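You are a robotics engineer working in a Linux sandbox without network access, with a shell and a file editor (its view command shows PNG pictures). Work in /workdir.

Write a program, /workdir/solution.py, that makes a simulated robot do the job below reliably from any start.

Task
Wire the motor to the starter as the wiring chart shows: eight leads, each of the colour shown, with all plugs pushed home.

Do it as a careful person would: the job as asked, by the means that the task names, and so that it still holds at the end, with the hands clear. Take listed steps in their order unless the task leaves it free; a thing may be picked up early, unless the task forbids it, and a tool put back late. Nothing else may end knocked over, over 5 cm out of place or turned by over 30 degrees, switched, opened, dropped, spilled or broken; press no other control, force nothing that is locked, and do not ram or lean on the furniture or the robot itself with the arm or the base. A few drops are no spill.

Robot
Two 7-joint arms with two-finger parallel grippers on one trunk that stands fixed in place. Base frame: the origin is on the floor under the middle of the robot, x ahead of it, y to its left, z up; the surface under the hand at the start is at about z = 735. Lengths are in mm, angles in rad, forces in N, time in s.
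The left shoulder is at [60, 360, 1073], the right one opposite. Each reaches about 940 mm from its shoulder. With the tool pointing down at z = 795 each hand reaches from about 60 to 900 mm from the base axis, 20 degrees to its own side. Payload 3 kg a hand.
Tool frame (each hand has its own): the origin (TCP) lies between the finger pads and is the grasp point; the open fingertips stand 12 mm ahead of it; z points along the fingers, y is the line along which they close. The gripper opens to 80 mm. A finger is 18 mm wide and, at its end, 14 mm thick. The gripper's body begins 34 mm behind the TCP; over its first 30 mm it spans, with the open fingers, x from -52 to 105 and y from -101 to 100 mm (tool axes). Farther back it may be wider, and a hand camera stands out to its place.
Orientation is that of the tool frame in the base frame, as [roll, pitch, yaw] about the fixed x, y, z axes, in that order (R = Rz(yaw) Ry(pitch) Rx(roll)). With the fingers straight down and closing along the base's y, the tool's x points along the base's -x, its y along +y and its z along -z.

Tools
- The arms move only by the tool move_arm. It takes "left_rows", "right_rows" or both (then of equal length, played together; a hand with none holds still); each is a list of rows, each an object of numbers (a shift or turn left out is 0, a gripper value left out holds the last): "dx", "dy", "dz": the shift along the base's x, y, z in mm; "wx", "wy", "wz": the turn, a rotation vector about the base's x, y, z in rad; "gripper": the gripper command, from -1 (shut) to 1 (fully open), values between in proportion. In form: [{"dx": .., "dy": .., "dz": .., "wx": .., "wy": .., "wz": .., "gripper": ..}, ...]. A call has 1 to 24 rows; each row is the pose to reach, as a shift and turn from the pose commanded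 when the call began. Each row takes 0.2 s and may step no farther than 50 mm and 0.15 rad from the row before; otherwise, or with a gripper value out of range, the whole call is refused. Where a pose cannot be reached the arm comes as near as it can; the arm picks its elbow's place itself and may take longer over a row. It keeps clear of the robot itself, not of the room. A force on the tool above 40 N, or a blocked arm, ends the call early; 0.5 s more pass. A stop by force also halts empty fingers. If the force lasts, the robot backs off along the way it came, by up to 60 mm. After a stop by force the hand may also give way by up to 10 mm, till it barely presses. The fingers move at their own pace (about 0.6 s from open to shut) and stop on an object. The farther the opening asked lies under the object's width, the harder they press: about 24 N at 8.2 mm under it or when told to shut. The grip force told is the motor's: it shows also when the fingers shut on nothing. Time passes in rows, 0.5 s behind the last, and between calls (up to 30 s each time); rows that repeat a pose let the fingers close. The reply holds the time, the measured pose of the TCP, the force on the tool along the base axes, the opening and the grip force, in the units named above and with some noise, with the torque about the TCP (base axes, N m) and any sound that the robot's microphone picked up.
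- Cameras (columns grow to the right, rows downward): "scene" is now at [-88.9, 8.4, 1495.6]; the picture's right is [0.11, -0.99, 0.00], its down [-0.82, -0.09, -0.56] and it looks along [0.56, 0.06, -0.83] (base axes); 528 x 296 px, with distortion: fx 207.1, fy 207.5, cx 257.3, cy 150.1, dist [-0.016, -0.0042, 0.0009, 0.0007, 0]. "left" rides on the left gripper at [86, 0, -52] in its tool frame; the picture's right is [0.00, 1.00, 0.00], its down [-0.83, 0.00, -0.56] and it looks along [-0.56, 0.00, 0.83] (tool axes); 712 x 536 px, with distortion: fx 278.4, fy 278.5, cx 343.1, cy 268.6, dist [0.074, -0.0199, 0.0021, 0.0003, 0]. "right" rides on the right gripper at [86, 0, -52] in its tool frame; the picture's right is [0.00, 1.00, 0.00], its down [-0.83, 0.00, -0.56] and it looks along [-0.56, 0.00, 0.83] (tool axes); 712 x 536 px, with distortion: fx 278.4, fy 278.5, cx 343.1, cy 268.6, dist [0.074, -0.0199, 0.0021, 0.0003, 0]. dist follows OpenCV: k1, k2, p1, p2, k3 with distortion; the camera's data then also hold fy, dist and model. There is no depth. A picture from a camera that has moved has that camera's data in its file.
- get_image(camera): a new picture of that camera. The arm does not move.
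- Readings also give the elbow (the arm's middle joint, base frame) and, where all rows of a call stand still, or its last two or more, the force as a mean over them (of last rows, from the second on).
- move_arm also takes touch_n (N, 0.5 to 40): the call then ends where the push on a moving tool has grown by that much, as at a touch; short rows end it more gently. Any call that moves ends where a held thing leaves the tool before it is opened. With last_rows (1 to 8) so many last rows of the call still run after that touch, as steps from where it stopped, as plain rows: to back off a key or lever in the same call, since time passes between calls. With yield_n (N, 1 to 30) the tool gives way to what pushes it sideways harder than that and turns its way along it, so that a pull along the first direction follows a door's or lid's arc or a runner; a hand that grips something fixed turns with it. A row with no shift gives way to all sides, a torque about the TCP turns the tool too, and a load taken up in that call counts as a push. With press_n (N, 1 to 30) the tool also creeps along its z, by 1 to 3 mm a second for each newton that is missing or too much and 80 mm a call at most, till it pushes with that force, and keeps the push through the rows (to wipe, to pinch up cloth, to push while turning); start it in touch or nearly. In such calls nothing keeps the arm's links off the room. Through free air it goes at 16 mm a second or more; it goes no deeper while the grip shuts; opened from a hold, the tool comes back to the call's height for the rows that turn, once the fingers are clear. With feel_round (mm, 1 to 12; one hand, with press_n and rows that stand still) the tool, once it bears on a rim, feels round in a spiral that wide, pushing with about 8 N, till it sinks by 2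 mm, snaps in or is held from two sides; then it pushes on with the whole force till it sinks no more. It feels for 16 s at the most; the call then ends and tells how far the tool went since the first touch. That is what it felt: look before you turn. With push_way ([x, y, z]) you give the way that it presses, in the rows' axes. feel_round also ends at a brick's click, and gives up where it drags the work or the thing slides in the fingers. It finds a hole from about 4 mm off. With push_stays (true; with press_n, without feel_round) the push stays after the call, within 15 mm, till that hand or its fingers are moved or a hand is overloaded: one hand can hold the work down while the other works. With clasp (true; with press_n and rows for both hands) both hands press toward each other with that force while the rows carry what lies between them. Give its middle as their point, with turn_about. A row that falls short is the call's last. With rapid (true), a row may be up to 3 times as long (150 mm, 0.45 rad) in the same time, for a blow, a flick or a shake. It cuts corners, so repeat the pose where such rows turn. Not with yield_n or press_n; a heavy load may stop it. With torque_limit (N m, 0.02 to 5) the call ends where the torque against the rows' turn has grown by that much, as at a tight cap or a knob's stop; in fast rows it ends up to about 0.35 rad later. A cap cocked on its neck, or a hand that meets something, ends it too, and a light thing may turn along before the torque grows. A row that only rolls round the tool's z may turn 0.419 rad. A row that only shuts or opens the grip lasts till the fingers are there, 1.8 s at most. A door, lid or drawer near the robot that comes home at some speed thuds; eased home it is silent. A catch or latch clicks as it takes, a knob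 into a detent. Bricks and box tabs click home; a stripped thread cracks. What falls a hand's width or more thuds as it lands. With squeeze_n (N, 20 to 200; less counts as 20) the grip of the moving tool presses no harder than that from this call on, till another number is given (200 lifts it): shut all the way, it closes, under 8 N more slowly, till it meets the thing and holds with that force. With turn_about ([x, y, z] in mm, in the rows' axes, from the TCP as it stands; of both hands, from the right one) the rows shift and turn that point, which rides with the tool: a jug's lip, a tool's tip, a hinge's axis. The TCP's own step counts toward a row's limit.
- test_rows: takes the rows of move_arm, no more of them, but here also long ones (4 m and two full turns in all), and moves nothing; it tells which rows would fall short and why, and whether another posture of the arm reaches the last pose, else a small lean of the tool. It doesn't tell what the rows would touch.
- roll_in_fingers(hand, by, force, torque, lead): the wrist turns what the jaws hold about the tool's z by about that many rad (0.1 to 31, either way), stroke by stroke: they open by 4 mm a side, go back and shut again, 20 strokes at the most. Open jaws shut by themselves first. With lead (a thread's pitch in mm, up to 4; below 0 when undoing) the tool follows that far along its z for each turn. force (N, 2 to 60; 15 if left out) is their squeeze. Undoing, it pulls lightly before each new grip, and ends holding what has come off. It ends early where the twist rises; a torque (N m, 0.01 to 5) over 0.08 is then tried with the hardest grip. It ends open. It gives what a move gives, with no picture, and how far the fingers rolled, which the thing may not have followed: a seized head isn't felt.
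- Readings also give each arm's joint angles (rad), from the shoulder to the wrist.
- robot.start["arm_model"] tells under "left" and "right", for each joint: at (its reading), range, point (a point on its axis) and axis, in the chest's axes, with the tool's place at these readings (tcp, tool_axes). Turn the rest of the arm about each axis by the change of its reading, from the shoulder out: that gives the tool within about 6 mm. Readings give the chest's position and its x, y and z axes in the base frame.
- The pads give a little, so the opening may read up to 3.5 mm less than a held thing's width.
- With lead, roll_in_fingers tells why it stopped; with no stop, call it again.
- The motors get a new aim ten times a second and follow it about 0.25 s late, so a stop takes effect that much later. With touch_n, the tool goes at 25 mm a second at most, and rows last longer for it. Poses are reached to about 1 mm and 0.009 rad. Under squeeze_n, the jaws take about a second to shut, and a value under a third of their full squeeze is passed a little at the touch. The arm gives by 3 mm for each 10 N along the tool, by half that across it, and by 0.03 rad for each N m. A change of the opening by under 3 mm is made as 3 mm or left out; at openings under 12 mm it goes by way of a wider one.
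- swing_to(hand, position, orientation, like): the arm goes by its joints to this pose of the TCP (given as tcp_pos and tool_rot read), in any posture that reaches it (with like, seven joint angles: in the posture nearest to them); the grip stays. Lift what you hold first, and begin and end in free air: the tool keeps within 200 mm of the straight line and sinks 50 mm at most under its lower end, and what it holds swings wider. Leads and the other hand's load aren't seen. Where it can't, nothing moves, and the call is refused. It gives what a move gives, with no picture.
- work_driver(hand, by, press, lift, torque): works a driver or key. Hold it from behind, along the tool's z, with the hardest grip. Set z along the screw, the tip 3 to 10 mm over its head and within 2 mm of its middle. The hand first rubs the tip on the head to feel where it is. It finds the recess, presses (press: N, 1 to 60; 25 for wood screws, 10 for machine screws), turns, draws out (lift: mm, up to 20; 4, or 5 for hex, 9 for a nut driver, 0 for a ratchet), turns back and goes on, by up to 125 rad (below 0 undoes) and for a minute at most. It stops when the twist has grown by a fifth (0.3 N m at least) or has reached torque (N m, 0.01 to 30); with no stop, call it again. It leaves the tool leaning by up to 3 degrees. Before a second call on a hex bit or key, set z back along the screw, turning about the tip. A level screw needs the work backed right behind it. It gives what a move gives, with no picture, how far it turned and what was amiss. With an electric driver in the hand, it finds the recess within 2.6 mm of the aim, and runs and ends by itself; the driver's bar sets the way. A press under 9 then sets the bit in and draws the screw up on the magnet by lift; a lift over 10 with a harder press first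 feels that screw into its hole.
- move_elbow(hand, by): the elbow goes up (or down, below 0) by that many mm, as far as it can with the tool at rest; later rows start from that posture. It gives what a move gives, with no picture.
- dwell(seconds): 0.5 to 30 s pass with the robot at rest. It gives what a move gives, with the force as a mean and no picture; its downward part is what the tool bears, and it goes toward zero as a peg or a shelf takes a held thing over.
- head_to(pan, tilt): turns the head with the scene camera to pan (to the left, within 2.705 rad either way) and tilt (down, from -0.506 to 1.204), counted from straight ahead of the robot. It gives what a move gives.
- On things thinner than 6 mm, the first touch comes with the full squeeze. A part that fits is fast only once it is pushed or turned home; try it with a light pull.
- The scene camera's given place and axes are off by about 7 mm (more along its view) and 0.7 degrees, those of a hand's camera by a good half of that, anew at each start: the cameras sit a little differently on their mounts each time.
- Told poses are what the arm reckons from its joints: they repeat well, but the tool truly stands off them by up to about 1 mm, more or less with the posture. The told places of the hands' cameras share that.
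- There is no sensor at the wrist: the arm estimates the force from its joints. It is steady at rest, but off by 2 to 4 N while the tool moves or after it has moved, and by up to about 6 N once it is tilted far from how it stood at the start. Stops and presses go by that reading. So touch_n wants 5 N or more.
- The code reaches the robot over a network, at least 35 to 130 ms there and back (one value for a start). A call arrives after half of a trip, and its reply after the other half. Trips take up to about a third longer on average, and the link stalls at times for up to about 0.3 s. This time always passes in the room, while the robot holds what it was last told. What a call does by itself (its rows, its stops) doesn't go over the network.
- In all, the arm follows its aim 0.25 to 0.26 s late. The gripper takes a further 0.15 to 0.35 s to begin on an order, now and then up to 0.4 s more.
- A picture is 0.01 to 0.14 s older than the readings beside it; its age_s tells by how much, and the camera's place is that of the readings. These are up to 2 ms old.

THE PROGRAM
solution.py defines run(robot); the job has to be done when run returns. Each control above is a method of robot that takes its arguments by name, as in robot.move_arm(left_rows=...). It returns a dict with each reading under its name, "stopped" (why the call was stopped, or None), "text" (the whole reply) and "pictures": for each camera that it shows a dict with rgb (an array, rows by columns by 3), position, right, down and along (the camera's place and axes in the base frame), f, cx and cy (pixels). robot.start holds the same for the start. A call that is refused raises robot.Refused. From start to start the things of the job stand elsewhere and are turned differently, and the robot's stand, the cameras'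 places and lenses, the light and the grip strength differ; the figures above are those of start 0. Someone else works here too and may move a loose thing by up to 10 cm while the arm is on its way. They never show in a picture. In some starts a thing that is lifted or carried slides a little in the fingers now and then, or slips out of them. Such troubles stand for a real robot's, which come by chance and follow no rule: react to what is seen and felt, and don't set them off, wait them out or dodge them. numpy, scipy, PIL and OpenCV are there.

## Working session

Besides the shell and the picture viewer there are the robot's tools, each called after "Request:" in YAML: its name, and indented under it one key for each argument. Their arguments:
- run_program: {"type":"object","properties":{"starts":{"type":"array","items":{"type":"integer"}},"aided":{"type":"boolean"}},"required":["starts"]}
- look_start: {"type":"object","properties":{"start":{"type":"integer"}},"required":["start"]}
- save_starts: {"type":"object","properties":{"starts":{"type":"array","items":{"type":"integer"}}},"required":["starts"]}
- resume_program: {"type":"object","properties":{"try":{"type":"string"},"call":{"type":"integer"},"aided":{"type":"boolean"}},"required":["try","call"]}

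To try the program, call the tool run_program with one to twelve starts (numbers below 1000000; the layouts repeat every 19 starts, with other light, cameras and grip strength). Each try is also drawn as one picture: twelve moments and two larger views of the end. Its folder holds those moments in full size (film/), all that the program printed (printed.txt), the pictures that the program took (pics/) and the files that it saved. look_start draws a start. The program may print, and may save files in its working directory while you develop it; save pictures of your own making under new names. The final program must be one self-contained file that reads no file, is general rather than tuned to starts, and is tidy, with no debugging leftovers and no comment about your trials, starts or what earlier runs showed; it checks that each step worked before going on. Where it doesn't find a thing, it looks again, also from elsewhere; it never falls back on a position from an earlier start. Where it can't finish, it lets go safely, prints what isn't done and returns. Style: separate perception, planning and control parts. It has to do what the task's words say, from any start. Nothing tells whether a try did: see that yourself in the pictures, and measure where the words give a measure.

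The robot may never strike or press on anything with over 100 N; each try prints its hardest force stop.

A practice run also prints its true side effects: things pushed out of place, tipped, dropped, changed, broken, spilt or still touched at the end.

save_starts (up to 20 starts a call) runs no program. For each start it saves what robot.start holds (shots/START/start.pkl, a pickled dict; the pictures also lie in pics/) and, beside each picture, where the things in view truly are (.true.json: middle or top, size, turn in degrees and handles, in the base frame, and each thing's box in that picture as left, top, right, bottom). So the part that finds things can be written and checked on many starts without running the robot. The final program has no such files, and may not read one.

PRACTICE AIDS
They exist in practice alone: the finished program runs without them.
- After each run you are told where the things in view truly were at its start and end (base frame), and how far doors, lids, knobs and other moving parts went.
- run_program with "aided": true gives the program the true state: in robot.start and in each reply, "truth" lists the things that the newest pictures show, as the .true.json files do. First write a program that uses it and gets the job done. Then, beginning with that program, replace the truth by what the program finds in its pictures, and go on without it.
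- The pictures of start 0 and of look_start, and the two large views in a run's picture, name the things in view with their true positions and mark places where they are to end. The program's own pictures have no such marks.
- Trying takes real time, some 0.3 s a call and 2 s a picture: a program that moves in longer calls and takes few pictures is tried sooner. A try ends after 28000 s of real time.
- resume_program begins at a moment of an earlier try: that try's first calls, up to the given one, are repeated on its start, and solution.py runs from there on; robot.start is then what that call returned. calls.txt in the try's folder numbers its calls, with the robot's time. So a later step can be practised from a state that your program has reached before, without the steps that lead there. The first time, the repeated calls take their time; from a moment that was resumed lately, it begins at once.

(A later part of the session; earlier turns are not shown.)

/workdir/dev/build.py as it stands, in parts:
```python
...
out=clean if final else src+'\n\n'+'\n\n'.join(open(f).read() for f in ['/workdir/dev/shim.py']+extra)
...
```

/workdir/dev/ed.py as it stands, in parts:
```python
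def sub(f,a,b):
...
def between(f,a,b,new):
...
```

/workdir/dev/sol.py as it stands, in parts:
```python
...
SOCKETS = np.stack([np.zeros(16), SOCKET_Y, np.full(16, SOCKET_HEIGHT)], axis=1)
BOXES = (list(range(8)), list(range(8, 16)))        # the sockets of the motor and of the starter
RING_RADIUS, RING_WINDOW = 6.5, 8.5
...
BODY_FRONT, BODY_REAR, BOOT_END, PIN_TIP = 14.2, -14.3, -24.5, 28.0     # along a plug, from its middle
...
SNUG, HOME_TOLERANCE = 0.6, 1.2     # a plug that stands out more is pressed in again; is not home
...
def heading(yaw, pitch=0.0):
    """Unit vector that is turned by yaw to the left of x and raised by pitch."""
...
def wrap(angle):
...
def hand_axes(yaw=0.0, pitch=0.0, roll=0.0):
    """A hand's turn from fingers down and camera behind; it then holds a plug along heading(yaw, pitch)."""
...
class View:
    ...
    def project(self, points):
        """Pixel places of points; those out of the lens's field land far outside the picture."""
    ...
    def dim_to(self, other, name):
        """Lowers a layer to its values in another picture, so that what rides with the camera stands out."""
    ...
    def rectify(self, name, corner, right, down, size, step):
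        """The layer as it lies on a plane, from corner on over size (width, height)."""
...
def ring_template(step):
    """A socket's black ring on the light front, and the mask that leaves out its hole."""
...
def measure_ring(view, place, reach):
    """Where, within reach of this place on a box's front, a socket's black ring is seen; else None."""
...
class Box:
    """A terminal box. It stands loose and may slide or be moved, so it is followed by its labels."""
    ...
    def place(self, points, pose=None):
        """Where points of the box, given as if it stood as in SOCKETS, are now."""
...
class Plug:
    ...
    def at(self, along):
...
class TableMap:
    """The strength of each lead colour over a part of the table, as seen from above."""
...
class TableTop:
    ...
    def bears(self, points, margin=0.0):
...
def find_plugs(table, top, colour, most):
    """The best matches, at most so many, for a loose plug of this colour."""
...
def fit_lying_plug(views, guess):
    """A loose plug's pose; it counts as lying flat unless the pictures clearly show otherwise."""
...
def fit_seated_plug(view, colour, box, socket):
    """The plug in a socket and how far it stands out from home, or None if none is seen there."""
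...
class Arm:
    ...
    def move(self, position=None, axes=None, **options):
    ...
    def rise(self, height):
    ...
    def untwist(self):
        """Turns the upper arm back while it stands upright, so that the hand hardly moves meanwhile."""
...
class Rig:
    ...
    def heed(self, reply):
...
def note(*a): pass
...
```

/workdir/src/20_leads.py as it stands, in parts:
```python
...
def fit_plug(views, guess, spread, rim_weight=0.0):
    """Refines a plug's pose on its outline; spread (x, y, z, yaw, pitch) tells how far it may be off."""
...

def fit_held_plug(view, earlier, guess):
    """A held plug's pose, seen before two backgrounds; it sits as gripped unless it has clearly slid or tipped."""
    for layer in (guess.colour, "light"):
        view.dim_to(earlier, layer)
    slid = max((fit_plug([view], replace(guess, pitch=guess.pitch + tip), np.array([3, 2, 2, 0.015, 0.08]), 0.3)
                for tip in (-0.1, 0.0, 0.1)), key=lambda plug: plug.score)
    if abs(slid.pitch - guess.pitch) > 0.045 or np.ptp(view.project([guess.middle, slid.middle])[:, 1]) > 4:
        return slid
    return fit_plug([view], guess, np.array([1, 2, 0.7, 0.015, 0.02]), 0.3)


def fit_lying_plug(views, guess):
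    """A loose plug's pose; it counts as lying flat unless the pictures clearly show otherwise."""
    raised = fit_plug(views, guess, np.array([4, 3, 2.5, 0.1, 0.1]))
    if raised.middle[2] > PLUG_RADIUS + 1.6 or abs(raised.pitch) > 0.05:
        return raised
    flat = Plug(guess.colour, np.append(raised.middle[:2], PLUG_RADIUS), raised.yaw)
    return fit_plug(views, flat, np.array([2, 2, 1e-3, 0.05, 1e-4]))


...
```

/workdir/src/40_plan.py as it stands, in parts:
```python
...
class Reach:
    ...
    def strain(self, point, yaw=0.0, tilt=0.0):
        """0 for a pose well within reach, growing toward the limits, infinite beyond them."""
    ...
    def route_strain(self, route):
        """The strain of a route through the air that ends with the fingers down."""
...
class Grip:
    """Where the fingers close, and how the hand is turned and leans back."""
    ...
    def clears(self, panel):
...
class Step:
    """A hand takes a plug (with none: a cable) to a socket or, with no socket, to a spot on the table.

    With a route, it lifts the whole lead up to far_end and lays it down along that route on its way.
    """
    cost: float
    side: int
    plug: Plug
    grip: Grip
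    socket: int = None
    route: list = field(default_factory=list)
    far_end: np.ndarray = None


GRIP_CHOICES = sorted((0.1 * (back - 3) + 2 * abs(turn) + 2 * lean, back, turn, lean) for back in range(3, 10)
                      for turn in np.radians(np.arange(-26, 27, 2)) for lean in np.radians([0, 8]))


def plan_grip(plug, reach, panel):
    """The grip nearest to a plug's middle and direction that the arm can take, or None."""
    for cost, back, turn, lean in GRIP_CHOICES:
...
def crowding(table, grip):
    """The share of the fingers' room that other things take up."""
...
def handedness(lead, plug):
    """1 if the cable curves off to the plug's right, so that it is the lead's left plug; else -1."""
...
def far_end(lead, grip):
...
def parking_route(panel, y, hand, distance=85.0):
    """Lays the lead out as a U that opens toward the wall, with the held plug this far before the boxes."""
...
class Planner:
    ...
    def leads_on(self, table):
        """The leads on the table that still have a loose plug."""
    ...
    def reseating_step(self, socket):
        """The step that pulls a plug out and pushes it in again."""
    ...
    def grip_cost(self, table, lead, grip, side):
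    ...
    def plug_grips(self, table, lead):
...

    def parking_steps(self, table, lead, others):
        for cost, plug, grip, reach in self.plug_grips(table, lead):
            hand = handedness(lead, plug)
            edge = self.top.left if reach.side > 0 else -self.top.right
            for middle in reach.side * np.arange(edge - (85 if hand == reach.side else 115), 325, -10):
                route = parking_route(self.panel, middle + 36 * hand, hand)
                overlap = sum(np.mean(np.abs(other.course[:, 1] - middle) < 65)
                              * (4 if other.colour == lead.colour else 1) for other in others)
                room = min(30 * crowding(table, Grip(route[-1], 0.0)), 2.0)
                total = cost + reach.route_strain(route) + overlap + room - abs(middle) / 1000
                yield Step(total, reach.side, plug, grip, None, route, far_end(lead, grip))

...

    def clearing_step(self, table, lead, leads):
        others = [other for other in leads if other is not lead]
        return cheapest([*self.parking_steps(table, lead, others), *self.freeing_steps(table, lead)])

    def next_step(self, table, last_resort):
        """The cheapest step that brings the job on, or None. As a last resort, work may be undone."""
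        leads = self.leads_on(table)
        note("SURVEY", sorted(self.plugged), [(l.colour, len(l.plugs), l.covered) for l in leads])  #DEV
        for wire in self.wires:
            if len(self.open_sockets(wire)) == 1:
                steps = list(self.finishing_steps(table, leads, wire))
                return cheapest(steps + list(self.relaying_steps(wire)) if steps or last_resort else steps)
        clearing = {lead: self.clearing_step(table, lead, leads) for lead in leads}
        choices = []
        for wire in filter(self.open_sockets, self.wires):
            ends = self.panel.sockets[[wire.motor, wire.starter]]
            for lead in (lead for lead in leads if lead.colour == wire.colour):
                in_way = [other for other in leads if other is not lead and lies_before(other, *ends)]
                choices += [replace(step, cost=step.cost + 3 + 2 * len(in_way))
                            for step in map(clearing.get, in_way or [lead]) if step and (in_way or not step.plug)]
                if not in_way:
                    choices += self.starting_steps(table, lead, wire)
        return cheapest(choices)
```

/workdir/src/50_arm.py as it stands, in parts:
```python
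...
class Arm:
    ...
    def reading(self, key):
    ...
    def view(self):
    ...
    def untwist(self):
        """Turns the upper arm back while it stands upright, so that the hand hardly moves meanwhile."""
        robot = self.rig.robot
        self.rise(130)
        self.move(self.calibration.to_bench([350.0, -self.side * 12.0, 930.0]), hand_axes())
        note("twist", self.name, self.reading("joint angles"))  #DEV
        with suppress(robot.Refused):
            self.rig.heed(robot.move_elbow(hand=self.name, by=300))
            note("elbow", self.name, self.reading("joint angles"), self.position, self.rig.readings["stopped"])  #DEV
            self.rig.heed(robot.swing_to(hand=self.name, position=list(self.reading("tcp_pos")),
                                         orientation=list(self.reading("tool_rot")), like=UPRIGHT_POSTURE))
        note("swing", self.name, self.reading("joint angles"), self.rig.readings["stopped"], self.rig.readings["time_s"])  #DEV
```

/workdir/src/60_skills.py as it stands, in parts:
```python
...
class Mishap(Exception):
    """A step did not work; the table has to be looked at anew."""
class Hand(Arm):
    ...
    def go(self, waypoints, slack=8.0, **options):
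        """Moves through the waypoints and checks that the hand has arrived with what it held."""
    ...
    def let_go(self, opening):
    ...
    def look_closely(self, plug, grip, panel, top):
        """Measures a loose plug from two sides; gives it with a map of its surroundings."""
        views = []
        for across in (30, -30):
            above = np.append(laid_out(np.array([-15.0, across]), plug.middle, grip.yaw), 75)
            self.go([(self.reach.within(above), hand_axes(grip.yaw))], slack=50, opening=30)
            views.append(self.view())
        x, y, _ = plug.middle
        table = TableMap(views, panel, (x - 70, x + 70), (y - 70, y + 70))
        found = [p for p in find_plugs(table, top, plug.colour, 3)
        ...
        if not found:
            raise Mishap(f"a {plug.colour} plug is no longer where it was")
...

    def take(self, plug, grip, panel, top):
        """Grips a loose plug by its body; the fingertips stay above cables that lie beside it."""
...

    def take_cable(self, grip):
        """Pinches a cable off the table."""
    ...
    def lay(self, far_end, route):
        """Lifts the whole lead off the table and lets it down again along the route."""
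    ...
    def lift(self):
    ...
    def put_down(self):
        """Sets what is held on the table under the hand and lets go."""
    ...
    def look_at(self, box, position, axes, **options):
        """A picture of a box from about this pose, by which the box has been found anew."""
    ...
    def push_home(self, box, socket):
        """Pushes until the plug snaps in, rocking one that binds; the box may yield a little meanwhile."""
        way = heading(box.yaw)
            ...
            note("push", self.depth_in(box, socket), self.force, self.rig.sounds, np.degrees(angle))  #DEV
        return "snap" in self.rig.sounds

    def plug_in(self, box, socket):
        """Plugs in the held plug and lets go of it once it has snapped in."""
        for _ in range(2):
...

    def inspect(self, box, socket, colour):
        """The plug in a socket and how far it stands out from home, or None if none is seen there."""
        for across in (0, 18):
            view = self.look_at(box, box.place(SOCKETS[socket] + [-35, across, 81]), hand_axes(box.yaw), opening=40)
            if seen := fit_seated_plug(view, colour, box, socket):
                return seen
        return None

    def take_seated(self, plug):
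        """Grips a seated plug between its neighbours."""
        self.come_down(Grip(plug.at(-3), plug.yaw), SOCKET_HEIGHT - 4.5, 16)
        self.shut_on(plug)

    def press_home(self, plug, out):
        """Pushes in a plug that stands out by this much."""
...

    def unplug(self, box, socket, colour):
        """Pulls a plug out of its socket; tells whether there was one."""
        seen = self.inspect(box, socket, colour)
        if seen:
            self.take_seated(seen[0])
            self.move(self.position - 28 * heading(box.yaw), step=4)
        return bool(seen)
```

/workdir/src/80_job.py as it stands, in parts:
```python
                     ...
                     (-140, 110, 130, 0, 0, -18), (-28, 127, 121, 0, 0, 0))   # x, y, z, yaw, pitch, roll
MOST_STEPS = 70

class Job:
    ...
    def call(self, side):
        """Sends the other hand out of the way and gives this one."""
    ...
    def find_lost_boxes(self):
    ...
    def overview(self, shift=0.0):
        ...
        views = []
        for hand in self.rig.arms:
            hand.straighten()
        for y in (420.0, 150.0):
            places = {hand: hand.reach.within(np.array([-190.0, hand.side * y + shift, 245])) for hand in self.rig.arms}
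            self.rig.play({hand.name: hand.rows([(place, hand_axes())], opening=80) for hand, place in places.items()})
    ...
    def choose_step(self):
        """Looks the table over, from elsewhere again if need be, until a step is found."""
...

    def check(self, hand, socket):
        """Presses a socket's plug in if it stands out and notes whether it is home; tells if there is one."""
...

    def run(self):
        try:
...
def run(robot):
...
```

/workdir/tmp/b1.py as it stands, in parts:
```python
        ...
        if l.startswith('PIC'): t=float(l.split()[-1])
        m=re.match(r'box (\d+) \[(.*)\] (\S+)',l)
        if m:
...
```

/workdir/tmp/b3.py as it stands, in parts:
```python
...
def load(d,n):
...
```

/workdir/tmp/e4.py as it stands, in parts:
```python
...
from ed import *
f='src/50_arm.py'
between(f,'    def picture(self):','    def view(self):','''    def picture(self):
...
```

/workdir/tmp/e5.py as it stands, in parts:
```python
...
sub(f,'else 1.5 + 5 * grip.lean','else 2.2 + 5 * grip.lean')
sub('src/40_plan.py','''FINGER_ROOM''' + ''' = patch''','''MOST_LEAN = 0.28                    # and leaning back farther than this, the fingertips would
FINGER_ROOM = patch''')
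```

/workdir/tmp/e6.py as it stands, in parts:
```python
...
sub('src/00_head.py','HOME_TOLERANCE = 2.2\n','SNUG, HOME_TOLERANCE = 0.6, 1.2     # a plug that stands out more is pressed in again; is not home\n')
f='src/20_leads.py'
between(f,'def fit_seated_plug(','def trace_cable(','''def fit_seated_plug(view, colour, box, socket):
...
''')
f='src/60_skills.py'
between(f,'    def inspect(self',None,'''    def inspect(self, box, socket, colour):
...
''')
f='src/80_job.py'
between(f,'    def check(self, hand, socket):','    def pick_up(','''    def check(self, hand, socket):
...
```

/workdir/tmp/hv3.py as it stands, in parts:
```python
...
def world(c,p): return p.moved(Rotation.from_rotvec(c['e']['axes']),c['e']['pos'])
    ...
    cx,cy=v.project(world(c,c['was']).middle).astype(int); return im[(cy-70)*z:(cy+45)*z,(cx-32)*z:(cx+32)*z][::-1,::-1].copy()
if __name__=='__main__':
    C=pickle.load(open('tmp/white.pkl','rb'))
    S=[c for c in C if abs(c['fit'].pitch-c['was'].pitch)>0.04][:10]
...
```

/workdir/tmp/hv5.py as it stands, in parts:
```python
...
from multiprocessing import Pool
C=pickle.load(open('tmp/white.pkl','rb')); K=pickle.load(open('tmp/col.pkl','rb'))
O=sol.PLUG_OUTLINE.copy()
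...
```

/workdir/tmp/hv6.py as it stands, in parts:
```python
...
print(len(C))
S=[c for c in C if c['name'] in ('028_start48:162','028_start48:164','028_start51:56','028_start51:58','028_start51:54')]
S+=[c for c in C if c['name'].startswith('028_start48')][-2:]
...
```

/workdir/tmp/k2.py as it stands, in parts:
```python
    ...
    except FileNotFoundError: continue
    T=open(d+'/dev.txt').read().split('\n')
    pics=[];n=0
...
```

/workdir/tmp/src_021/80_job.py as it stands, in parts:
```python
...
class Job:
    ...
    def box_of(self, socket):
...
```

Request:
resume_program:
  try: "028_start41"
  call: 498

```text
start 41: the program ran to its end; ended at 721 s after 4 calls; force stops 0; side effects: none; picture: runs/031_start41/film.png
truly, at the start (base frame, mm): red patch lead middle [340.0, 338.0, 738.0]; red plug middle [454.0, 374.0, 741.0], turned 90.0 degrees; red plug middle [454.0, 302.0, 741.0], turned 90.0 degrees; yellow patch lead middle [319.0, -261.0, 738.0]; yellow plug middle [437.0, -246.0, 741.0], turned 80.0 degrees; yellow plug middle [424.0, -317.0, 741.0], turned 80.0 degrees; blue patch lead middle [342.0, 233.0, 738.0]; blue plug middle [461.0, 242.0, 741.0], turned 77.0 degrees; blue plug middle [444.0, 172.0, 741.0], turned 77.0 degrees; yellow patch lead middle [350.0, 82.0, 738.0]; yellow plug middle [460.0, 128.0, 741.0], turned 95.0 degrees; yellow plug middle [467.0, 56.0, 741.0], turned 95.0 degrees; blue patch lead middle [327.0, -131.0, 738.0]; blue plug middle [439.0, -91.0, 741.0], turned 92.0 degrees; blue plug middle [443.0, -163.0, 741.0], turned 92.0 degrees; red patch lead middle [327.0, -147.0, 738.0]
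truly, at the end (base frame, mm): red patch lead middle [419.0, 146.0, 751.0]; red plug middle [510.0, 272.0, 769.0], turned 90.0 degrees; red plug middle [510.0, 18.0, 769.0], turned 89.0 degrees; yellow patch lead middle [319.0, -261.0, 738.0]; yellow plug middle [437.0, -246.0, 741.0], turned 80.0 degrees; yellow plug middle [424.0, -317.0, 741.0], turned 80.0 degrees; blue patch lead middle [418.0, 87.0, 752.0]; blue plug middle [509.0, 212.0, 769.0], turned 90.0 degrees; blue plug middle [510.0, -42.0, 769.0], turned 90.0 degrees; yellow patch lead middle [419.0, 116.0, 750.0]; yellow plug middle [510.0, 242.0, 769.0], turned 90.0 degrees; yellow plug middle [510.0, -12.0, 769.0], turned 89.0 degrees; blue patch lead middle [427.0, 10.0, 754.0]; blue plug middle [510.0, 152.0, 769.0], turned 90.0 degrees; blue plug middle [510.0, -132.0, 769.0], turned 90.0 degrees; red patch lead middle [322.0, 577.0, 738.0]
[350, -12, 930] [-1.459, -0.009, 2.372, 2.47, 0.003, 0.679, 0.908] [-1.456, -0.005, 2.365, 2.471, 0.002, 0.677, 0.906] 5.400000000000091 []
[330, 14, 930] [-1.456, 0.002, 2.363, 2.475, 0.0, 0.67, 0.904] [0.771, -0.084, 0.138, 2.581, 0.019, 0.649, 0.894] 4.5 []
```

```bash
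cd /workdir && python3 - <<'E'
import sys; sys.path.insert(0,'dev')
from ed import *
f='src/50_arm.py'
sub(f,'''            self.rig.heed(robot.swing_to(hand=self.name, position=list(self.reading("tcp_pos")),
''','''            self.rig.heed(robot.swing_to(hand=self.name, position=[320.0, self.side * 28.0, 930.0],
''')

f='src/20_leads.py'
between(f,'def fit_held_plug','def fit_lying_plug','''def fit_held_plug(view, earlier, guess):
    """A held plug's pose, seen before two backgrounds; it sits as gripped unless it has clearly slid or tipped."""
    for layer in (guess.colour, "light"):
        view.dim_to(earlier, layer)
    slid = max((fit_plug([view], replace(guess, pitch=guess.pitch + tip), np.array([3, 2, 2, 0.015, 0.08]), 0.3)
                for tip in (-0.1, 0.0, 0.1)), key=lambda plug: plug.score)
    tipped = abs(slid.pitch - guess.pitch) > (0.07 if guess.colour == "white" else 0.045)
    if tipped or np.ptp(view.project([guess.middle, slid.middle])[:, 1]) > 4:
        return slid
    return fit_plug([view], guess, np.array([1, 2, 0.7, 0.015, 0.02]), 0.3)


''')
E
python3 dev/build.py; cat > tmp/hv7.py <<'E'
import sys; sys.path.insert(0,'dev'); sys.path.insert(0,'tmp')
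from hv3 import *
from multiprocessing import Pool
C=pickle.load(open('tmp/white.pkl','rb')); K=pickle.load(open('tmp/col.pkl','rb'))
TIPS=(-0.1,0,0.1,-0.7,-0.35,0.35,0.7,1.05,1.4)
def one(c):
    v,v0=view(c['e']),view(c['e0']); guess=world(c,c['was'])
    for l in (guess.colour,'light'): v.dim_to(v0,l)
    F=[fit_plug([v], replace(guess, pitch=guess.pitch + tip), np.array([3, 2, 2, 0.015, 0.08]), 0.3) for tip in TIPS]
    return [(f.score,np.degrees(f.pitch),*(f.middle-guess.middle)[[0,2]]) for f in F]
if __name__=='__main__':
    with Pool(2) as P:
        for S in (C,K):
            R=np.array(P.map(one,S)); d=R[:,3:,0].max(1)-R[:,:3,0].max(1)
            print('n',len(S),'near score pct',np.percentile(R[:,:3,0].max(1),[0,5,50,100]).round(2).tolist(),'diff',np.sort(d).round(2).tolist()[::-1][:14])
            for c,r,x in zip(S,R,d):
                if x>-0.03 or c['name'] in ('028_start48:164','028_start51:56','028_start51:58'): print(c['name'],c['was'].colour,' '.join('%.2f(%.0f)'%(s,p) for s,p,_,_ in r))
E
python3 tmp/hv7.py
```

```text
n 53 near score pct [0.91, 0.97, 1.11, 1.25] diff [0.16, 0.14, 0.13, 0.12, 0.12, 0.11, 0.11, 0.09, 0.08, 0.08, 0.07, 0.06, 0.06, 0.05]
023_start11:48 white 1.01(2) 1.01(2) 1.01(3) 1.12(-36) 1.00(-28) 1.02(4) 0.63(43) 0.67(65) 0.67(79)
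023_start11:57 white 1.17(3) 1.17(3) 1.17(3) 1.07(-32) 1.09(-14) 1.17(4) 0.79(32) 0.67(60) 0.80(82)
024_start15:138 white 1.04(-3) 1.04(-3) 1.04(-3) 1.17(-35) 1.11(-25) 0.87(9) 0.66(41) 0.67(60) 0.76(80)
024_start15:147 white 1.07(0) 1.07(1) 1.06(2) 1.05(-30) 1.03(-27) 1.06(3) 0.72(36) 0.61(58) 0.62(83)
024_start17:132 white 1.06(0) 1.06(0) 1.06(1) 1.10(-33) 1.03(-24) 1.06(2) 0.61(51) 0.64(65) 0.76(84)
024_start17:141 white 1.03(2) 1.03(2) 1.03(2) 1.03(-34) 1.00(-21) 1.03(2) 0.79(43) 0.68(63) 0.66(86)
024_start19:180 white 1.21(-3) 1.21(-2) 1.21(-2) 1.07(-34) 1.19(-6) 1.21(-1) 0.74(44) 0.77(59) 0.83(80)
024_start19:189 white 1.10(2) 1.09(3) 1.09(3) 1.06(-33) 1.05(-29) 1.11(3) 0.59(38) 0.65(58) 0.83(86)
024_start2:168 white 1.21(-0) 1.21(0) 1.21(0) 0.98(-27) 0.99(-19) 1.22(0) 0.81(40) 0.81(60) 0.76(81)
024_start2:177 white 1.05(3) 1.04(3) 1.05(4) 1.07(-29) 1.07(-25) 1.04(4) 0.62(38) 0.78(74) 0.77(77)
024_start20:162 white 1.10(-1) 1.10(-1) 1.10(-0) 1.15(-34) 1.09(-23) 1.10(1) 0.82(35) 0.81(69) 0.80(83)
024_start20:171 white 1.18(2) 1.18(3) 1.18(4) 1.00(-33) 1.09(-15) 1.18(4) 0.70(37) 0.71(66) 0.82(84)
024_start22:156 white 1.19(-0) 1.19(-0) 1.19(0) 1.11(-27) 1.12(-17) 1.19(0) 0.63(39) 0.65(60) 0.73(80)
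024_start22:165 white 1.04(2) 1.04(3) 1.04(4) 1.08(-37) 1.03(-23) 1.04(5) 0.65(39) 0.63(63) 0.72(82)
024_start23:164 white 1.24(-1) 1.25(0) 1.25(1) 1.15(-26) 1.19(-20) 1.25(1) 0.71(39) 0.76(62) 0.80(82)
024_start23:173 white 1.21(2) 1.21(3) 1.21(3) 1.08(-31) 1.07(-21) 1.21(3) 0.79(41) 0.76(55) 0.85(87)
024_start24:66 white 1.07(2) 1.07(3) 1.08(3) 1.06(-36) 1.05(-31) 1.08(4) 0.71(37) 0.63(58) 0.64(86)
024_start24:75 white 1.19(-3) 1.19(-2) 1.20(-2) 1.05(-34) 1.06(-25) 1.19(-1) 0.59(34) 0.63(59) 0.71(86)
024_start25:114 white 1.12(-0) 1.13(0) 1.12(1) 1.16(-33) 1.12(-26) 1.14(1) 0.69(35) 0.72(69) 0.84(91)
024_start25:123 white 1.06(2) 1.06(2) 1.06(2) 1.09(-35) 1.07(-31) 1.06(3) 0.65(33) 0.64(67) 0.66(89)
024_start28:171 white 1.08(-4) 1.09(-3) 1.09(-2) 1.11(-34) 1.09(-32) 1.08(-2) 0.65(48) 0.64(58) 0.77(84)
024_start28:180 white 1.23(0) 1.23(0) 1.23(1) 1.03(-33) 1.08(-16) 1.23(2) 0.85(34) 0.65(60) 0.73(86)
024_start30:54 white 1.15(2) 1.15(3) 1.15(3) 1.11(-33) 1.10(-29) 1.15(4) 0.71(47) 0.68(61) 0.66(78)
024_start30:63 white 1.01(-1) 1.02(2) 1.02(2) 1.09(-36) 1.04(-18) 1.02(3) 0.55(50) 0.58(60) 0.83(88)
027_start28:154 white 1.17(-3) 1.17(-2) 1.17(-2) 1.14(-35) 1.11(-19) 1.17(-1) 0.66(45) 0.69(68) 0.84(89)
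027_start28:163 white 1.18(-1) 1.18(-1) 1.19(1) 1.01(-32) 1.05(-26) 1.19(2) 0.64(34) 0.64(53) 0.70(89)
027_start33:168 white 1.14(-1) 1.15(-0) 1.15(0) 1.11(-31) 1.09(-25) 1.15(1) 0.79(40) 0.82(60) 0.85(79)
027_start33:177 white 1.11(-0) 1.11(1) 1.11(2) 1.05(-34) 1.08(-17) 1.10(3) 0.69(33) 0.73(64) 0.82(86)
028_start40:168 white 1.09(-2) 1.09(-2) 1.09(-1) 1.06(-34) 1.12(-19) 0.72(11) 0.58(46) 0.61(63) 0.70(87)
028_start40:177 white 1.03(1) 1.03(1) 1.03(1) 1.15(-34) 1.11(-23) 1.03(2) 0.66(40) 0.72(67) 0.74(72)
028_start41:156 white 1.22(-0) 1.22(0) 1.22(1) 1.16(-28) 1.14(-22) 1.22(1) 0.72(37) 0.73(59) 0.74(79)
028_start41:165 white 1.01(1) 1.02(3) 1.01(3) 1.01(-32) 1.01(-29) 1.01(3) 0.77(36) 0.64(61) 0.68(80)
028_start42:168 white 1.18(0) 1.18(2) 1.18(2) 1.09(-31) 1.15(-18) 1.18(2) 0.75(38) 0.86(65) 0.81(80)
028_start42:177 white 1.15(1) 1.14(3) 1.14(3) 1.06(-33) 0.96(-25) 1.14(4) 0.70(35) 0.67(62) 0.71(80)
028_start43:66 white 1.11(3) 1.09(3) 1.11(3) 1.17(-36) 1.06(-23) 1.12(4) 0.63(38) 0.70(70) 0.74(85)
028_start43:75 white 1.10(-2) 1.11(-1) 1.11(-0) 1.13(-33) 1.19(-20) 1.11(0) 0.64(45) 0.68(69) 0.78(87)
028_start44:154 white 1.24(1) 1.24(1) 1.24(1) 1.11(-28) 1.13(-18) 1.24(2) 0.92(30) 0.86(68) 0.74(84)
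028_start44:163 white 1.10(1) 1.11(1) 1.10(3) 1.05(-34) 1.02(-20) 1.10(4) 0.67(45) 0.75(68) 0.75(74)
028_start45:184 white 1.17(1) 1.17(2) 1.17(2) 1.04(-29) 1.09(-19) 1.17(2) 0.87(37) 0.77(58) 0.79(88)
028_start45:193 white 1.00(1) 1.00(1) 1.00(2) 1.08(-31) 1.04(-25) 1.00(3) 0.61(43) 0.61(64) 0.65(82)
028_start46:48 white 1.19(2) 1.18(4) 1.18(4) 1.09(-33) 1.07(-26) 1.19(4) 0.69(38) 0.80(69) 0.83(88)
028_start46:57 white 0.96(0) 0.96(2) 0.97(3) 1.09(-32) 1.05(-25) 0.99(11) 0.76(48) 0.76(53) 0.74(87)
028_start48:162 white 1.01(-0) 1.01(-0) 1.03(1) 0.83(-39) 0.90(-28) 1.03(3) 0.53(39) 0.66(65) 0.81(85)
028_start48:164 white 0.94(-9) 0.97(-5) 0.84(4) 1.13(-30) 1.09(-25) 0.80(13) 0.78(38) 0.72(61) 0.74(90)
028_start48:226 white 1.14(1) 1.14(2) 1.14(2) 1.04(-32) 1.07(-19) 1.14(4) 0.76(40) 0.71(59) 0.82(85)
028_start48:235 white 1.03(2) 1.03(2) 1.03(2) 1.00(-33) 0.99(-20) 1.03(3) 0.53(38) 0.56(64) 0.61(82)
028_start50:54 white 0.98(2) 0.99(3) 0.99(4) 1.05(-36) 0.99(-27) 1.02(3) 0.76(46) 0.78(68) 0.80(77)
028_start50:63 white 1.02(2) 1.02(2) 1.02(2) 1.13(-31) 1.13(-26) 1.05(3) 0.62(47) 0.75(72) 0.75(73)
028_start51:48 white 0.92(-6) 0.98(3) 0.97(4) 1.12(-35) 1.04(-31) 0.98(5) 0.71(34) 0.47(59) 0.57(84)
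028_start51:56 white 0.91(-7) 0.85(4) 0.86(9) 1.00(-33) 0.99(-27) 0.89(19) 0.70(35) 0.74(71) 0.84(83)
028_start51:58 white 0.96(-5) 0.95(-4) 0.95(-3) 0.88(-34) 0.92(-23) 0.93(19) 0.87(38) 0.79(57) 0.83(80)
028_start54:126 white 1.18(-1) 1.17(0) 1.17(1) 1.10(-30) 1.10(-26) 1.17(2) 0.67(50) 0.71(59) 0.78(90)
028_start54:135 white 1.15(1) 1.16(1) 1.16(2) 1.09(-35) 1.07(-32) 1.16(3) 0.61(38) 0.73(71) 0.72(81)
n 60 near score pct [0.85, 0.91, 0.98, 1.06] diff [0.0, 0.0, 0.0, 0.0, 0.0, -0.0, -0.0, -0.0, -0.0, -0.0, -0.0, -0.0, -0.0, -0.0]
024_start15:42 blue 0.98(1) 0.98(1) 0.98(2) 0.82(-28) 0.85(-14) 0.98(2) 0.54(40) 0.53(61) 0.54(80)
024_start15:87 yellow 0.97(-2) 0.97(-1) 0.97(-1) 0.89(-32) 0.87(-20) 0.97(0) 0.49(42) 0.57(63) 0.65(86)
024_start15:156 yellow 1.04(-0) 1.04(0) 1.04(1) 0.90(-30) 1.04(-11) 1.03(2) 0.60(40) 0.66(65) 0.73(83)
024_start17:51 yellow 1.03(-1) 1.03(-0) 1.03(0) 0.88(-33) 0.85(-18) 1.02(2) 0.54(31) 0.54(61) 0.66(84)
024_start17:96 red 0.93(-1) 0.93(-1) 0.94(0) 0.84(-31) 0.81(-20) 0.93(1) 0.45(40) 0.45(61) 0.57(88)
024_start17:159 yellow 1.03(-0) 1.03(-0) 1.03(0) 0.88(-34) 0.87(-19) 1.03(1) 0.54(44) 0.62(66) 0.66(82)
024_start19:72 red 0.92(-1) 0.92(-0) 0.92(0) 0.80(-28) 0.76(-11) 0.92(1) 0.39(40) 0.42(64) 0.50(85)
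024_start19:162 green 0.98(-1) 0.98(-1) 0.98(-1) 0.81(-30) 0.83(-17) 0.97(1) 0.46(39) 0.53(67) 0.56(77)
024_start2:69 blue 0.93(0) 0.93(1) 0.93(1) 0.82(-30) 0.81(-19) 0.93(2) 0.44(40) 0.45(63) 0.52(83)
024_start2:114 green 0.98(4) 0.97(5) 0.98(5) 0.81(-29) 0.82(-21) 0.98(7) 0.60(31) 0.48(63) 0.56(85)
024_start20:84 yellow 1.02(-3) 1.02(-2) 1.01(-2) 0.74(-37) 1.02(-3) 1.01(-0) 0.41(43) 0.42(62) 0.46(82)
024_start22:87 blue 0.91(-1) 0.91(0) 0.91(1) 0.82(-29) 0.83(-18) 0.91(1) 0.43(38) 0.46(59) 0.57(87)
024_start22:138 yellow 0.98(-1) 0.98(-1) 0.98(-0) 0.90(-29) 0.87(-14) 0.96(1) 0.48(43) 0.56(65) 0.60(85)
024_start23:102 red 0.97(-1) 0.97(-1) 0.97(-0) 0.70(-42) 0.79(-21) 0.97(1) 0.49(35) 0.40(62) 0.47(85)
024_start23:155 red 1.06(2) 1.06(3) 1.06(4) 0.83(-28) 0.90(-11) 1.06(5) 0.58(38) 0.53(64) 0.62(86)
024_start24:84 blue 0.94(0) 0.94(1) 0.94(2) 0.82(-28) 0.85(-16) 0.94(3) 0.59(37) 0.55(63) 0.59(82)
024_start24:133 yellow 1.01(-4) 1.00(-4) 1.00(-3) 0.77(-31) 1.01(-5) 0.96(1) 0.43(39) 0.50(64) 0.57(88)
024_start24:178 blue 1.00(0) 1.00(1) 1.00(1) 0.79(-30) 0.85(-13) 1.00(2) 0.54(39) 0.56(64) 0.60(82)
024_start25:69 red 0.99(-2) 0.99(-1) 0.99(-1) 0.86(-35) 0.83(-18) 0.98(1) 0.49(43) 0.56(63) 0.64(84)
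024_start25:132 yellow 1.05(-1) 1.05(-1) 1.05(-0) 0.92(-31) 0.92(-19) 1.04(1) 0.60(31) 0.67(65) 0.66(81)
024_start25:177 green 0.97(-1) 0.97(-0) 0.97(-0) 0.85(-34) 0.82(-20) 0.96(2) 0.48(45) 0.48(63) 0.56(83)
024_start28:144 red 0.98(3) 0.98(3) 0.98(3) 0.83(-35) 0.84(-20) 0.98(4) 0.53(39) 0.52(65) 0.56(83)
024_start28:207 yellow 1.04(-1) 1.04(-0) 1.03(0) 0.89(-31) 0.87(-19) 1.03(1) 0.60(40) 0.61(63) 0.67(84)
024_start30:99 blue 1.01(-0) 1.01(0) 1.01(1) 0.82(-33) 0.83(-14) 1.01(2) 0.56(37) 0.55(63) 0.65(86)
024_start30:144 blue 0.98(-1) 0.98(-0) 0.98(0) 0.82(-26) 0.80(-21) 0.97(1) 0.50(36) 0.49(62) 0.54(84)
024_start30:189 green 0.96(-3) 0.98(1) 0.98(3) 0.84(-31) 0.88(-18) 0.98(3) 0.52(36) 0.52(59) 0.67(84)
028_start40:78 yellow 1.05(-1) 1.05(-0) 1.05(0) 0.90(-33) 0.91(-18) 1.05(1) 0.62(35) 0.67(64) 0.69(83)
028_start40:123 green 0.94(-1) 0.94(0) 0.94(1) 0.87(-30) 0.86(-26) 0.94(2) 0.46(38) 0.52(64) 0.58(85)
028_start41:42 yellow 1.04(-1) 1.04(0) 1.04(1) 0.84(-29) 1.02(-5) 1.04(2) 0.53(43) 0.56(63) 0.63(85)
028_start41:87 blue 1.02(1) 1.02(1) 1.02(2) 0.83(-28) 0.87(-12) 1.02(3) 0.53(41) 0.54(63) 0.60(81)
028_start41:138 yellow 1.04(-2) 1.04(-1) 1.03(1) 0.90(-30) 0.90(-18) 1.03(1) 0.55(44) 0.61(62) 0.70(89)
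028_start42:57 yellow 1.02(4) 1.02(5) 1.03(5) 0.83(-31) 0.87(-15) 1.03(7) 0.54(41) 0.58(64) 0.62(84)
028_start42:102 red 0.90(-1) 0.90(-1) 0.90(-0) 0.79(-26) 0.79(-23) 0.90(1) 0.50(34) 0.47(61) 0.50(84)
028_start42:146 red 0.93(-1) 0.93(-0) 0.93(1) 0.81(-28) 0.84(-21) 0.93(2) 0.49(42) 0.50(60) 0.54(84)
028_start43:48 red 0.90(-2) 0.90(-2) 0.90(-1) 0.73(-41) 0.81(-20) 0.90(-0) 0.39(44) 0.41(61) 0.42(81)
028_start43:111 green 1.01(-0) 1.01(0) 1.01(1) 0.86(-32) 0.86(-19) 1.01(2) 0.52(38) 0.59(64) 0.63(88)
028_start43:160 red 0.92(-1) 0.92(-1) 0.92(-1) 0.70(-39) 0.82(-22) 0.92(0) 0.35(39) 0.40(61) 0.42(86)
028_start44:73 yellow 1.02(-1) 1.02(-1) 1.02(-0) 0.87(-30) 0.87(-19) 1.01(1) 0.57(35) 0.54(64) 0.64(85)
028_start44:118 blue 0.99(-1) 0.99(-1) 0.98(0) 0.77(-30) 0.98(-3) 0.98(1) 0.57(41) 0.59(65) 0.63(89)
028_start45:66 green 0.98(-0) 0.98(0) 0.98(1) 0.78(-33) 0.85(-15) 0.98(2) 0.47(38) 0.47(60) 0.48(82)
028_start45:103 blue 0.94(-3) 0.95(2) 0.95(2) 0.83(-31) 0.86(-17) 0.95(3) 0.56(37) 0.60(64) 0.66(83)
028_start45:148 yellow 1.04(-1) 1.04(-0) 1.04(0) 0.86(-28) 0.91(-17) 1.03(2) 0.57(37) 0.63(65) 0.66(85)
028_start46:75 red 0.96(-0) 0.96(0) 0.96(1) 0.77(-25) 0.79(-8) 0.96(2) 0.43(39) 0.44(61) 0.49(82)
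028_start46:120 red 1.03(-1) 1.03(-0) 1.03(0) 0.78(-32) 0.82(-18) 1.03(2) 0.69(28) 0.44(61) 0.54(89)
028_start46:165 yellow 1.06(-1) 1.06(-0) 1.06(0) 0.85(-33) 1.06(-2) 1.05(2) 0.48(47) 0.49(60) 0.58(87)
028_start48:111 blue 0.96(-0) 0.96(0) 0.96(1) 0.75(-29) 0.78(-16) 0.96(1) 0.46(44) 0.52(68) 0.61(88)
028_start48:190 green 0.97(1) 0.97(1) 0.97(2) 0.71(-33) 0.82(-19) 0.97(2) 0.45(41) 0.46(64) 0.50(82)
028_start50:99 red 0.98(-1) 0.98(-1) 0.99(-0) 0.84(-30) 0.86(-20) 0.98(1) 0.52(40) 0.57(63) 0.66(82)
028_start50:189 red 0.99(-3) 0.99(-1) 0.99(-0) 0.83(-32) 0.87(-19) 0.99(1) 0.46(39) 0.51(65) 0.60(83)
028_start54:90 blue 0.97(-4) 0.96(-3) 0.96(-2) 0.76(-31) 0.97(-5) 0.95(-1) 0.52(45) 0.51(64) 0.61(86)
028_start54:153 blue 0.96(-2) 0.96(-2) 0.96(-2) 0.77(-31) 0.85(-12) 0.95(-1) 0.41(41) 0.49(63) 0.58(82)
```

```bash
cd /workdir && python3 - <<'E'
import sys; sys.path.insert(0,'dev')
from ed import *
f='src/60_skills.py'
between(f,'        x, y, _ = plug.middle\n','    def take(self','''        around = [(middle - 70, middle + 70) for middle in plug.middle[:2]]
        found = [p for view in views for p in find_plugs(TableMap([view], panel, *around), top, plug.colour, 3)
                 if np.linalg.norm(p.middle - plug.middle) < 15 and abs(wrap(p.yaw - plug.yaw)) < 0.6]
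        if not found:
            raise Mishap(f"a {plug.colour} plug is no longer where it was")
        return fit_lying_plug(views, max(found, key=lambda p: p.score)), TableMap(views, panel, *around)

''')
sub(f,'''        """Pushes until the plug snaps in, rocking one that binds; the box may yield a little meanwhile."""''',
'''        """Pushes until the plug snaps in, rocking one that binds; tells whether it is in or at least sits tight."""''')
sub(f,'''        return "snap" in self.rig.sounds
''','''        return "snap" in self.rig.sounds or self.force @ way < -7
''')
sub(f,'''        """Plugs in the held plug and lets go of it once it has snapped in."""''','''        """Plugs in the held plug and lets go of it."""''')
between(f,'    def inspect(self','    def take_seated','''    def inspect(self, box, socket, colour):
        """The plug in a socket and how far it stands out from home, or None if the socket is empty."""
        for across in (0, 18, -18):
            view = self.look_at(box, box.place(SOCKETS[socket] + [-35, across, 81]), hand_axes(box.yaw), opening=40)
            if seen := fit_seated_plug(view, colour, box, socket):
                return seen
            if measure_ring(view, box.place(SOCKETS[socket]), 3) is not None:
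                return None
        raise Mishap("a socket is hidden")

''')

f='src/40_plan.py'
sub(f,'''    With a route, it lifts the whole lead up to far_end and lays it down along that route on its way.
''','''    With a route, it lifts the whole lead up to far_end and lays it down along that route on its way.
    Should that go wrong, the lead is laid aside along way_out.
''')
sub(f,'''    far_end: np.ndarray = None

''','''    far_end: np.ndarray = None
    way_out: list = None

    @property
    def sockets(self):
        """The sockets whose plugs the step moves."""
        return {self.socket, self.plug and self.plug.socket} - {None}

''')
between(f,'    def parking_steps','    def clearing_step','''    def way_aside(self, table, colour, others, reach, hand, distance=85.0):
        """The cost and route of laying a lead where the other leads leave most room at the table's side."""
        edge = self.top.left if reach.side > 0 else -self.top.right
        choices = []
        for middle in reach.side * np.arange(max(edge - (85 if hand == reach.side else 115), 330), 325, -10):
            route = parking_route(self.panel, middle + 36 * hand, hand, distance)
            overlap = sum(np.mean(np.abs(other.course[:, 1] - middle) < 65) * (4 if other.colour == colour else 1)
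                          for other in others)
            room = min(30 * crowding(table, Grip(route[-1], 0.0)), 2.0)
            choices.append((reach.route_strain(route) + overlap + room - abs(middle) / 1000, route))
        return min(choices, key=lambda choice: choice[0])

    def parking_steps(self, table, lead, others):
        for cost, plug, grip, reach in self.plug_grips(table, lead):
            toll, route = self.way_aside(table, lead.colour, others, reach, handedness(lead, plug))
            yield Step(cost + toll, reach.side, plug, grip, None, route, far_end(lead, grip))

    def freeing_steps(self, table, lead, others):
        """Steps that take a lead by its cable and lay it aside, for when its plugs cannot be had."""
        for reach in self.reaches:
            toll, route = self.way_aside(table, lead.colour, others, reach, reach.side, 140.0)
            for k in range(2, 60, 2):
                x, y = lead.course[k - 2] - lead.course[k + 2]
                grip = Grip(np.append(lead.course[k], 4.0), np.arctan2(y, x), cost=12 + 0.1 * k)
                if grip.clears(self.panel) and self.top.bears(grip.place, 10):
                    cost = self.grip_cost(table, lead, grip, reach.side) + reach.strain(grip.place, grip.yaw)
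                    yield Step(cost + toll, reach.side, None, grip, None, route, far_end(lead, grip))

''')
sub(f,'*self.freeing_steps(table, lead)])','*self.freeing_steps(table, lead, others)])')
between(f,'    def next_step','        for wire in self.wires:','''    def best_step(self, table, leads, last_resort):
''')
open(f,'a').write('''
    def next_step(self, table, last_resort):
        """The cheapest step that brings the job on, or None. As a last resort, work may be undone."""
        leads = self.leads_on(table)
        note("SURVEY", sorted(self.plugged), [(l.colour, len(l.plugs), l.covered) for l in leads])  #DEV
        step = self.best_step(table, leads, last_resort)
        if step and step.plug and step.route:
            reach = next(reach for reach in self.reaches if reach.side == step.side)
            others = [lead for lead in leads if step.plug not in lead.plugs]
            _, step.way_out = self.way_aside(table, step.plug.colour, others, reach, step.side)
        return step
''')

f='src/80_job.py'
sub(f,'MOST_STEPS = 70','MOST_STEPS, MOST_HARD_STOPS = 70, 6')
sub(f,'''        for hand in self.rig.arms:
            hand.straighten()
''','''        for hand in self.rig.arms:
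            if hand.twisted:
                self.call(hand.side).untwist()
''')
between(f,'    def check(self','    def run(self','''    def check(self, side, socket):
        """Notes whether a socket has a plug and whether that is home; one that stands out is pressed in."""
        hand, box = self.call(side), self.panel.box_of(socket)
        self.home.discard(socket)
        try:
            for tolerance in (SNUG, HOME_TOLERANCE, np.inf):
                seen = hand.inspect(box, socket, self.planner.colours[socket])
                if seen is None:
                    self.planner.plugged.discard(socket)
                    return
                self.planner.plugged.add(socket)
                if seen[1] < tolerance:
                    break
                hand.press_home(*seen)
            if seen[1] < HOME_TOLERANCE:
                self.home.add(socket)
        except Mishap as mishap:
            print(f"Socket {socket + 1} from the left could not be checked: {mishap}.")
            note("MISHAP check", mishap)  #DEV
            hand.let_go(max(hand.gap, 16))
            self.find_lost_boxes()

    def pick_up(self, hand, step):
        if step.plug is None:
            hand.take_cable(step.grip)
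        elif step.plug.socket is None:
            hand.take(step.plug, step.grip, self.panel, self.planner.top)
        else:
            hand.unplug(self.panel.box_of(step.plug.socket), step.plug.socket, step.plug.colour)

    def carry_out(self, hand, step):
        self.pick_up(hand, step)
        if step.route:
            hand.lay(step.far_end, step.route)
        else:
            hand.lift()
        if step.socket is None:
            hand.put_down()
        else:
            hand.plug_in(self.panel.box_of(step.socket), step.socket)
            self.planner.plugged.add(step.socket)

    def recover(self, hand, step):
        """Frees the hand after a mishap: a whole lead is laid aside, a second plug is put back."""
        if hand.held:
            hand.rise(105)
            with suppress(Mishap):
                if step.way_out:
                    hand.lay(hand.position - 120 * X, step.way_out)
                else:
                    hand.go([(step.grip.place + 100 * Z, step.grip.axes)], step=20)
        if hand.held or step.plug is None:
            hand.put_down()
        else:
            hand.let_go(max(hand.gap, 16))
        self.find_lost_boxes()

    def attempt(self, step):
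        """Carries a step out as far as it goes and looks at what has come of it."""
        self.steps += 1
        if self.steps > MOST_STEPS or self.rig.hard_stops > MOST_HARD_STOPS:
            raise Mishap("too many steps have gone wrong")
        hand = self.call(step.side)
        try:
            self.carry_out(hand, step)
        except Mishap as mishap:
            print(f"Trying again: {mishap}.")
            note("MISHAP", mishap)  #DEV
            self.planner.failures.append(step)
            self.recover(hand, step)
        for socket in step.sockets:
            self.check(step.side, socket)

    def wire_up(self):
        """Takes step after step until every socket has a plug."""
        while len(self.planner.plugged) < len(SOCKETS):
            self.attempt(self.choose_step())

    def check_all(self):
        """Looks at every plug once more and seats anew those that stand out."""
        for socket in sorted(self.planner.plugged):
            step = self.planner.reseating_step(socket)
            self.check(step.side, socket)
            if socket in self.planner.plugged - self.home:
                self.attempt(step)

''')
f='src/60_skills.py'
between(f,'    def unplug(self',None,'''    def unplug(self, box, socket, colour):
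        seen = self.inspect(box, socket, colour)
        if seen is None:
            raise Mishap(f"a {colour} plug has come out of its socket")
        self.take_seated(seen[0])
        self.move(self.position - 28 * heading(box.yaw), step=4)
''')
E
python3 dev/build.py; cat dev/lint.py; python3 dev/lint.py
```

```text
import ast,sys,builtins,re
src=open('/workdir/dev/sol.py').read(); t=ast.parse(src)
defined=set(dir(builtins)); 
for n in ast.walk(t):
    if isinstance(n,(ast.FunctionDef,ast.ClassDef)): defined.add(n.name)
    elif isinstance(n,ast.Name) and isinstance(n.ctx,ast.Store): defined.add(n.id)
    elif isinstance(n,ast.arg): defined.add(n.arg)
    elif isinstance(n,ast.alias): defined.add((n.asname or n.name).split('.')[0])
    elif isinstance(n,ast.ExceptHandler) and n.name: defined.add(n.name)
print('undefined',{n.id for n in ast.walk(t) if isinstance(n,ast.Name) and n.id not in defined})
print('once',[w for w in defined-set(dir(builtins)) if len(re.findall(r'\b'+w+r'\b',src))<2])
print('long',[(i+1,len(l)) for i,l in enumerate(src.splitlines()) if len(l)>120])
undefined set()
once []
long [(647, 121), (1093, 127), (1182, 140), (1334, 316), (1394, 148), (1458, 146), (1573, 130)]
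```

```bash
cd /workdir && sed -i "s|^src=open('/workdir/dev/sol.py').read(); t=ast.parse(src)|src=''.join(l for l in open('/workdir/dev/sol.py').read().split('\\\\n\\\\ndef note(')[0].splitlines(True) if '#DEV' not in l); t=ast.parse(src)|" dev/lint.py && python3 dev/lint.py; cat > tmp/k6.py <<'E'
import sys,re; sys.path.insert(0,'dev')
from logs import *
from sol import *
import sol
from multiprocessing import Pool
COL=dict(zip((0,8,1,9,2,10,3,12,4,13,5,11,6,14,7,15),[c for c in 'red yellow blue yellow blue red green white'.split() for _ in (0,1)]))
def ring(view,place,reach=3):
    step, span = 0.25, RING_WINDOW + reach
    template, mask = ring_template(step)
    front = view.rectify("grey", place + span * (Y + Z), -Y, -Z, (2 * span, 2 * span), step)
    return np.nan_to_num(cv2.matchTemplate(front, template, cv2.TM_CCOEFF_NORMED, mask=mask), posinf=0, neginf=0).max()
def one(d):
    L=load(d); plugged=set(); out=[]
    for l in open(d+'/dev.txt'):
        if l.startswith('PIC'): k=int(l.split()[1])
        if l.startswith('box '): m=re.match(r'box (\d+) \[(.*)\] (\S+)',l); pose=np.array(m[2].split()+[np.radians(float(m[3]))],float)
        if l.startswith('seated'):
            s=int(l.split()[1]); new=s not in plugged; plugged.add(s)
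            if not new: continue
            box=Box.__new__(Box); box.sockets=BOXES[s//8]; box.middle=SOCKETS[box.sockets].mean(0); box.pose=pose
            v=view(L[k])
            for t in (s-1,s,s+1):
                if t in box.sockets:
                    home = Plug(COL[t], box.place(SOCKETS[t] - BODY_FRONT * X), box.yaw)
                    f=lambda c: fit_plug([v], replace(home, colour=c, middle=home.at(-2)), np.array([4, 0.5, 0.3, 0.015, 0.015])).score
                    out.append((t in plugged,t==s,COL[t]=='white',ring(v,box.place(SOCKETS[t])),f(COL[t]),f('white') if t not in plugged else 0))
    return out
if __name__=='__main__':
    D=[d for d in sorted(glob.glob('/workdir/runs/028_*')) if d[-2:] not in ('47','51')]
    with Pool(2) as P: R=np.array(sum(P.map(one,D),[]),float)
    np.set_printoptions(precision=2)
    q=[0,2,10,50,90,98,100]
    F=R[:,0]==1; W=R[:,2]==1
    print('ring empty',np.percentile(R[~F,3],q),(~F).sum()); print('ring full',np.percentile(R[F,3],q))
    print('col empty',np.percentile(R[~F&~W,4],q)); print('col full',np.percentile(R[F&~W,4],q))
    print('white empty',np.percentile(R[~F,5],q)); print('white full',np.percentile(R[F&W,4],q))
E
python3 tmp/k6.py
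```

```text
undefined set()
once []
long []
ring empty [0.96 0.96 0.97 0.98 0.98 0.99 0.99] 140
ring full [0.04 0.08 0.2  0.75 0.78 0.8  0.8 ]
col empty [-0.    0.    0.    0.01  0.04  0.06  0.06]
col full [0.56 0.61 0.63 0.67 0.71 0.73 0.75]
white empty [0.1  0.11 0.12 0.15 0.19 0.22 0.24]
white full [0.92 0.92 0.93 0.97 0.98 0.98 0.98]
```

Request:
run_program:
  starts: [47]
  aided: true

```text
start 47: the program ran to its end; ended at 1372 s after 975 calls; force stops 0; side effects: none; picture: runs/032_start47/film.png
truly, at the start (base frame, mm): red patch lead middle [348.0, 339.0, 737.0]; red plug middle [467.0, 349.0, 741.0], turned 77.0 degrees; red plug middle [451.0, 278.0, 741.0], turned 77.0 degrees; yellow patch lead middle [308.0, -323.0, 736.0]; yellow plug middle [427.0, -330.0, 741.0], turned 69.0 degrees; yellow plug middle [401.0, -397.0, 741.0], turned 69.0 degrees; blue patch lead middle [397.0, 210.0, 738.0]; blue plug middle [513.0, 240.0, 741.0], turned 87.0 degrees; blue plug middle [509.0, 168.0, 741.0], turned 87.0 degrees; yellow patch lead middle [350.0, 74.0, 738.0]; yellow plug middle [454.0, 122.0, 741.0], turned 97.0 degrees; yellow plug middle [473.0, 52.0, 741.0], turned 92.0 degrees; blue patch lead middle [330.0, -113.0, 737.0]; blue plug middle [450.0, -114.0, 741.0], turned 72.0 degrees; blue plug middle [428.0, -182.0, 741.0], turned 72.0 degrees; red patch lead middle [377.0, -269.0, 738.0]
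truly, at the end (base frame, mm): red patch lead middle [469.0, 145.0, 751.0]; red plug middle [562.0, 19.0, 769.0], turned 89.0 degrees; yellow patch lead middle [477.0, 41.0, 754.0]; yellow plug middle [560.0, 182.0, 769.0], turned 91.0 degrees; yellow plug middle [561.0, -101.0, 769.0], turned 89.0 degrees; blue patch lead middle [469.0, 87.0, 749.0]; blue plug middle [560.0, 212.0, 769.0], turned 91.0 degrees; blue plug middle [561.0, -41.0, 769.0], turned 89.0 degrees; yellow patch lead middle [469.0, 116.0, 751.0]; yellow plug middle [562.0, -11.0, 769.0], turned 89.0 degrees; blue patch lead middle [476.0, 10.0, 755.0]; blue plug middle [560.0, 152.0, 769.0], turned 91.0 degrees; blue plug middle [560.0, -131.0, 769.0], turned 89.0 degrees; red patch lead middle [462.0, 43.0, 750.0]; red plug middle [560.0, 122.0, 769.0], turned 90.0 degrees; red plug middle [561.0, -71.0, 769.0], turned 89.0 degrees
All eight leads are wired as the chart shows, with all plugs home.
```

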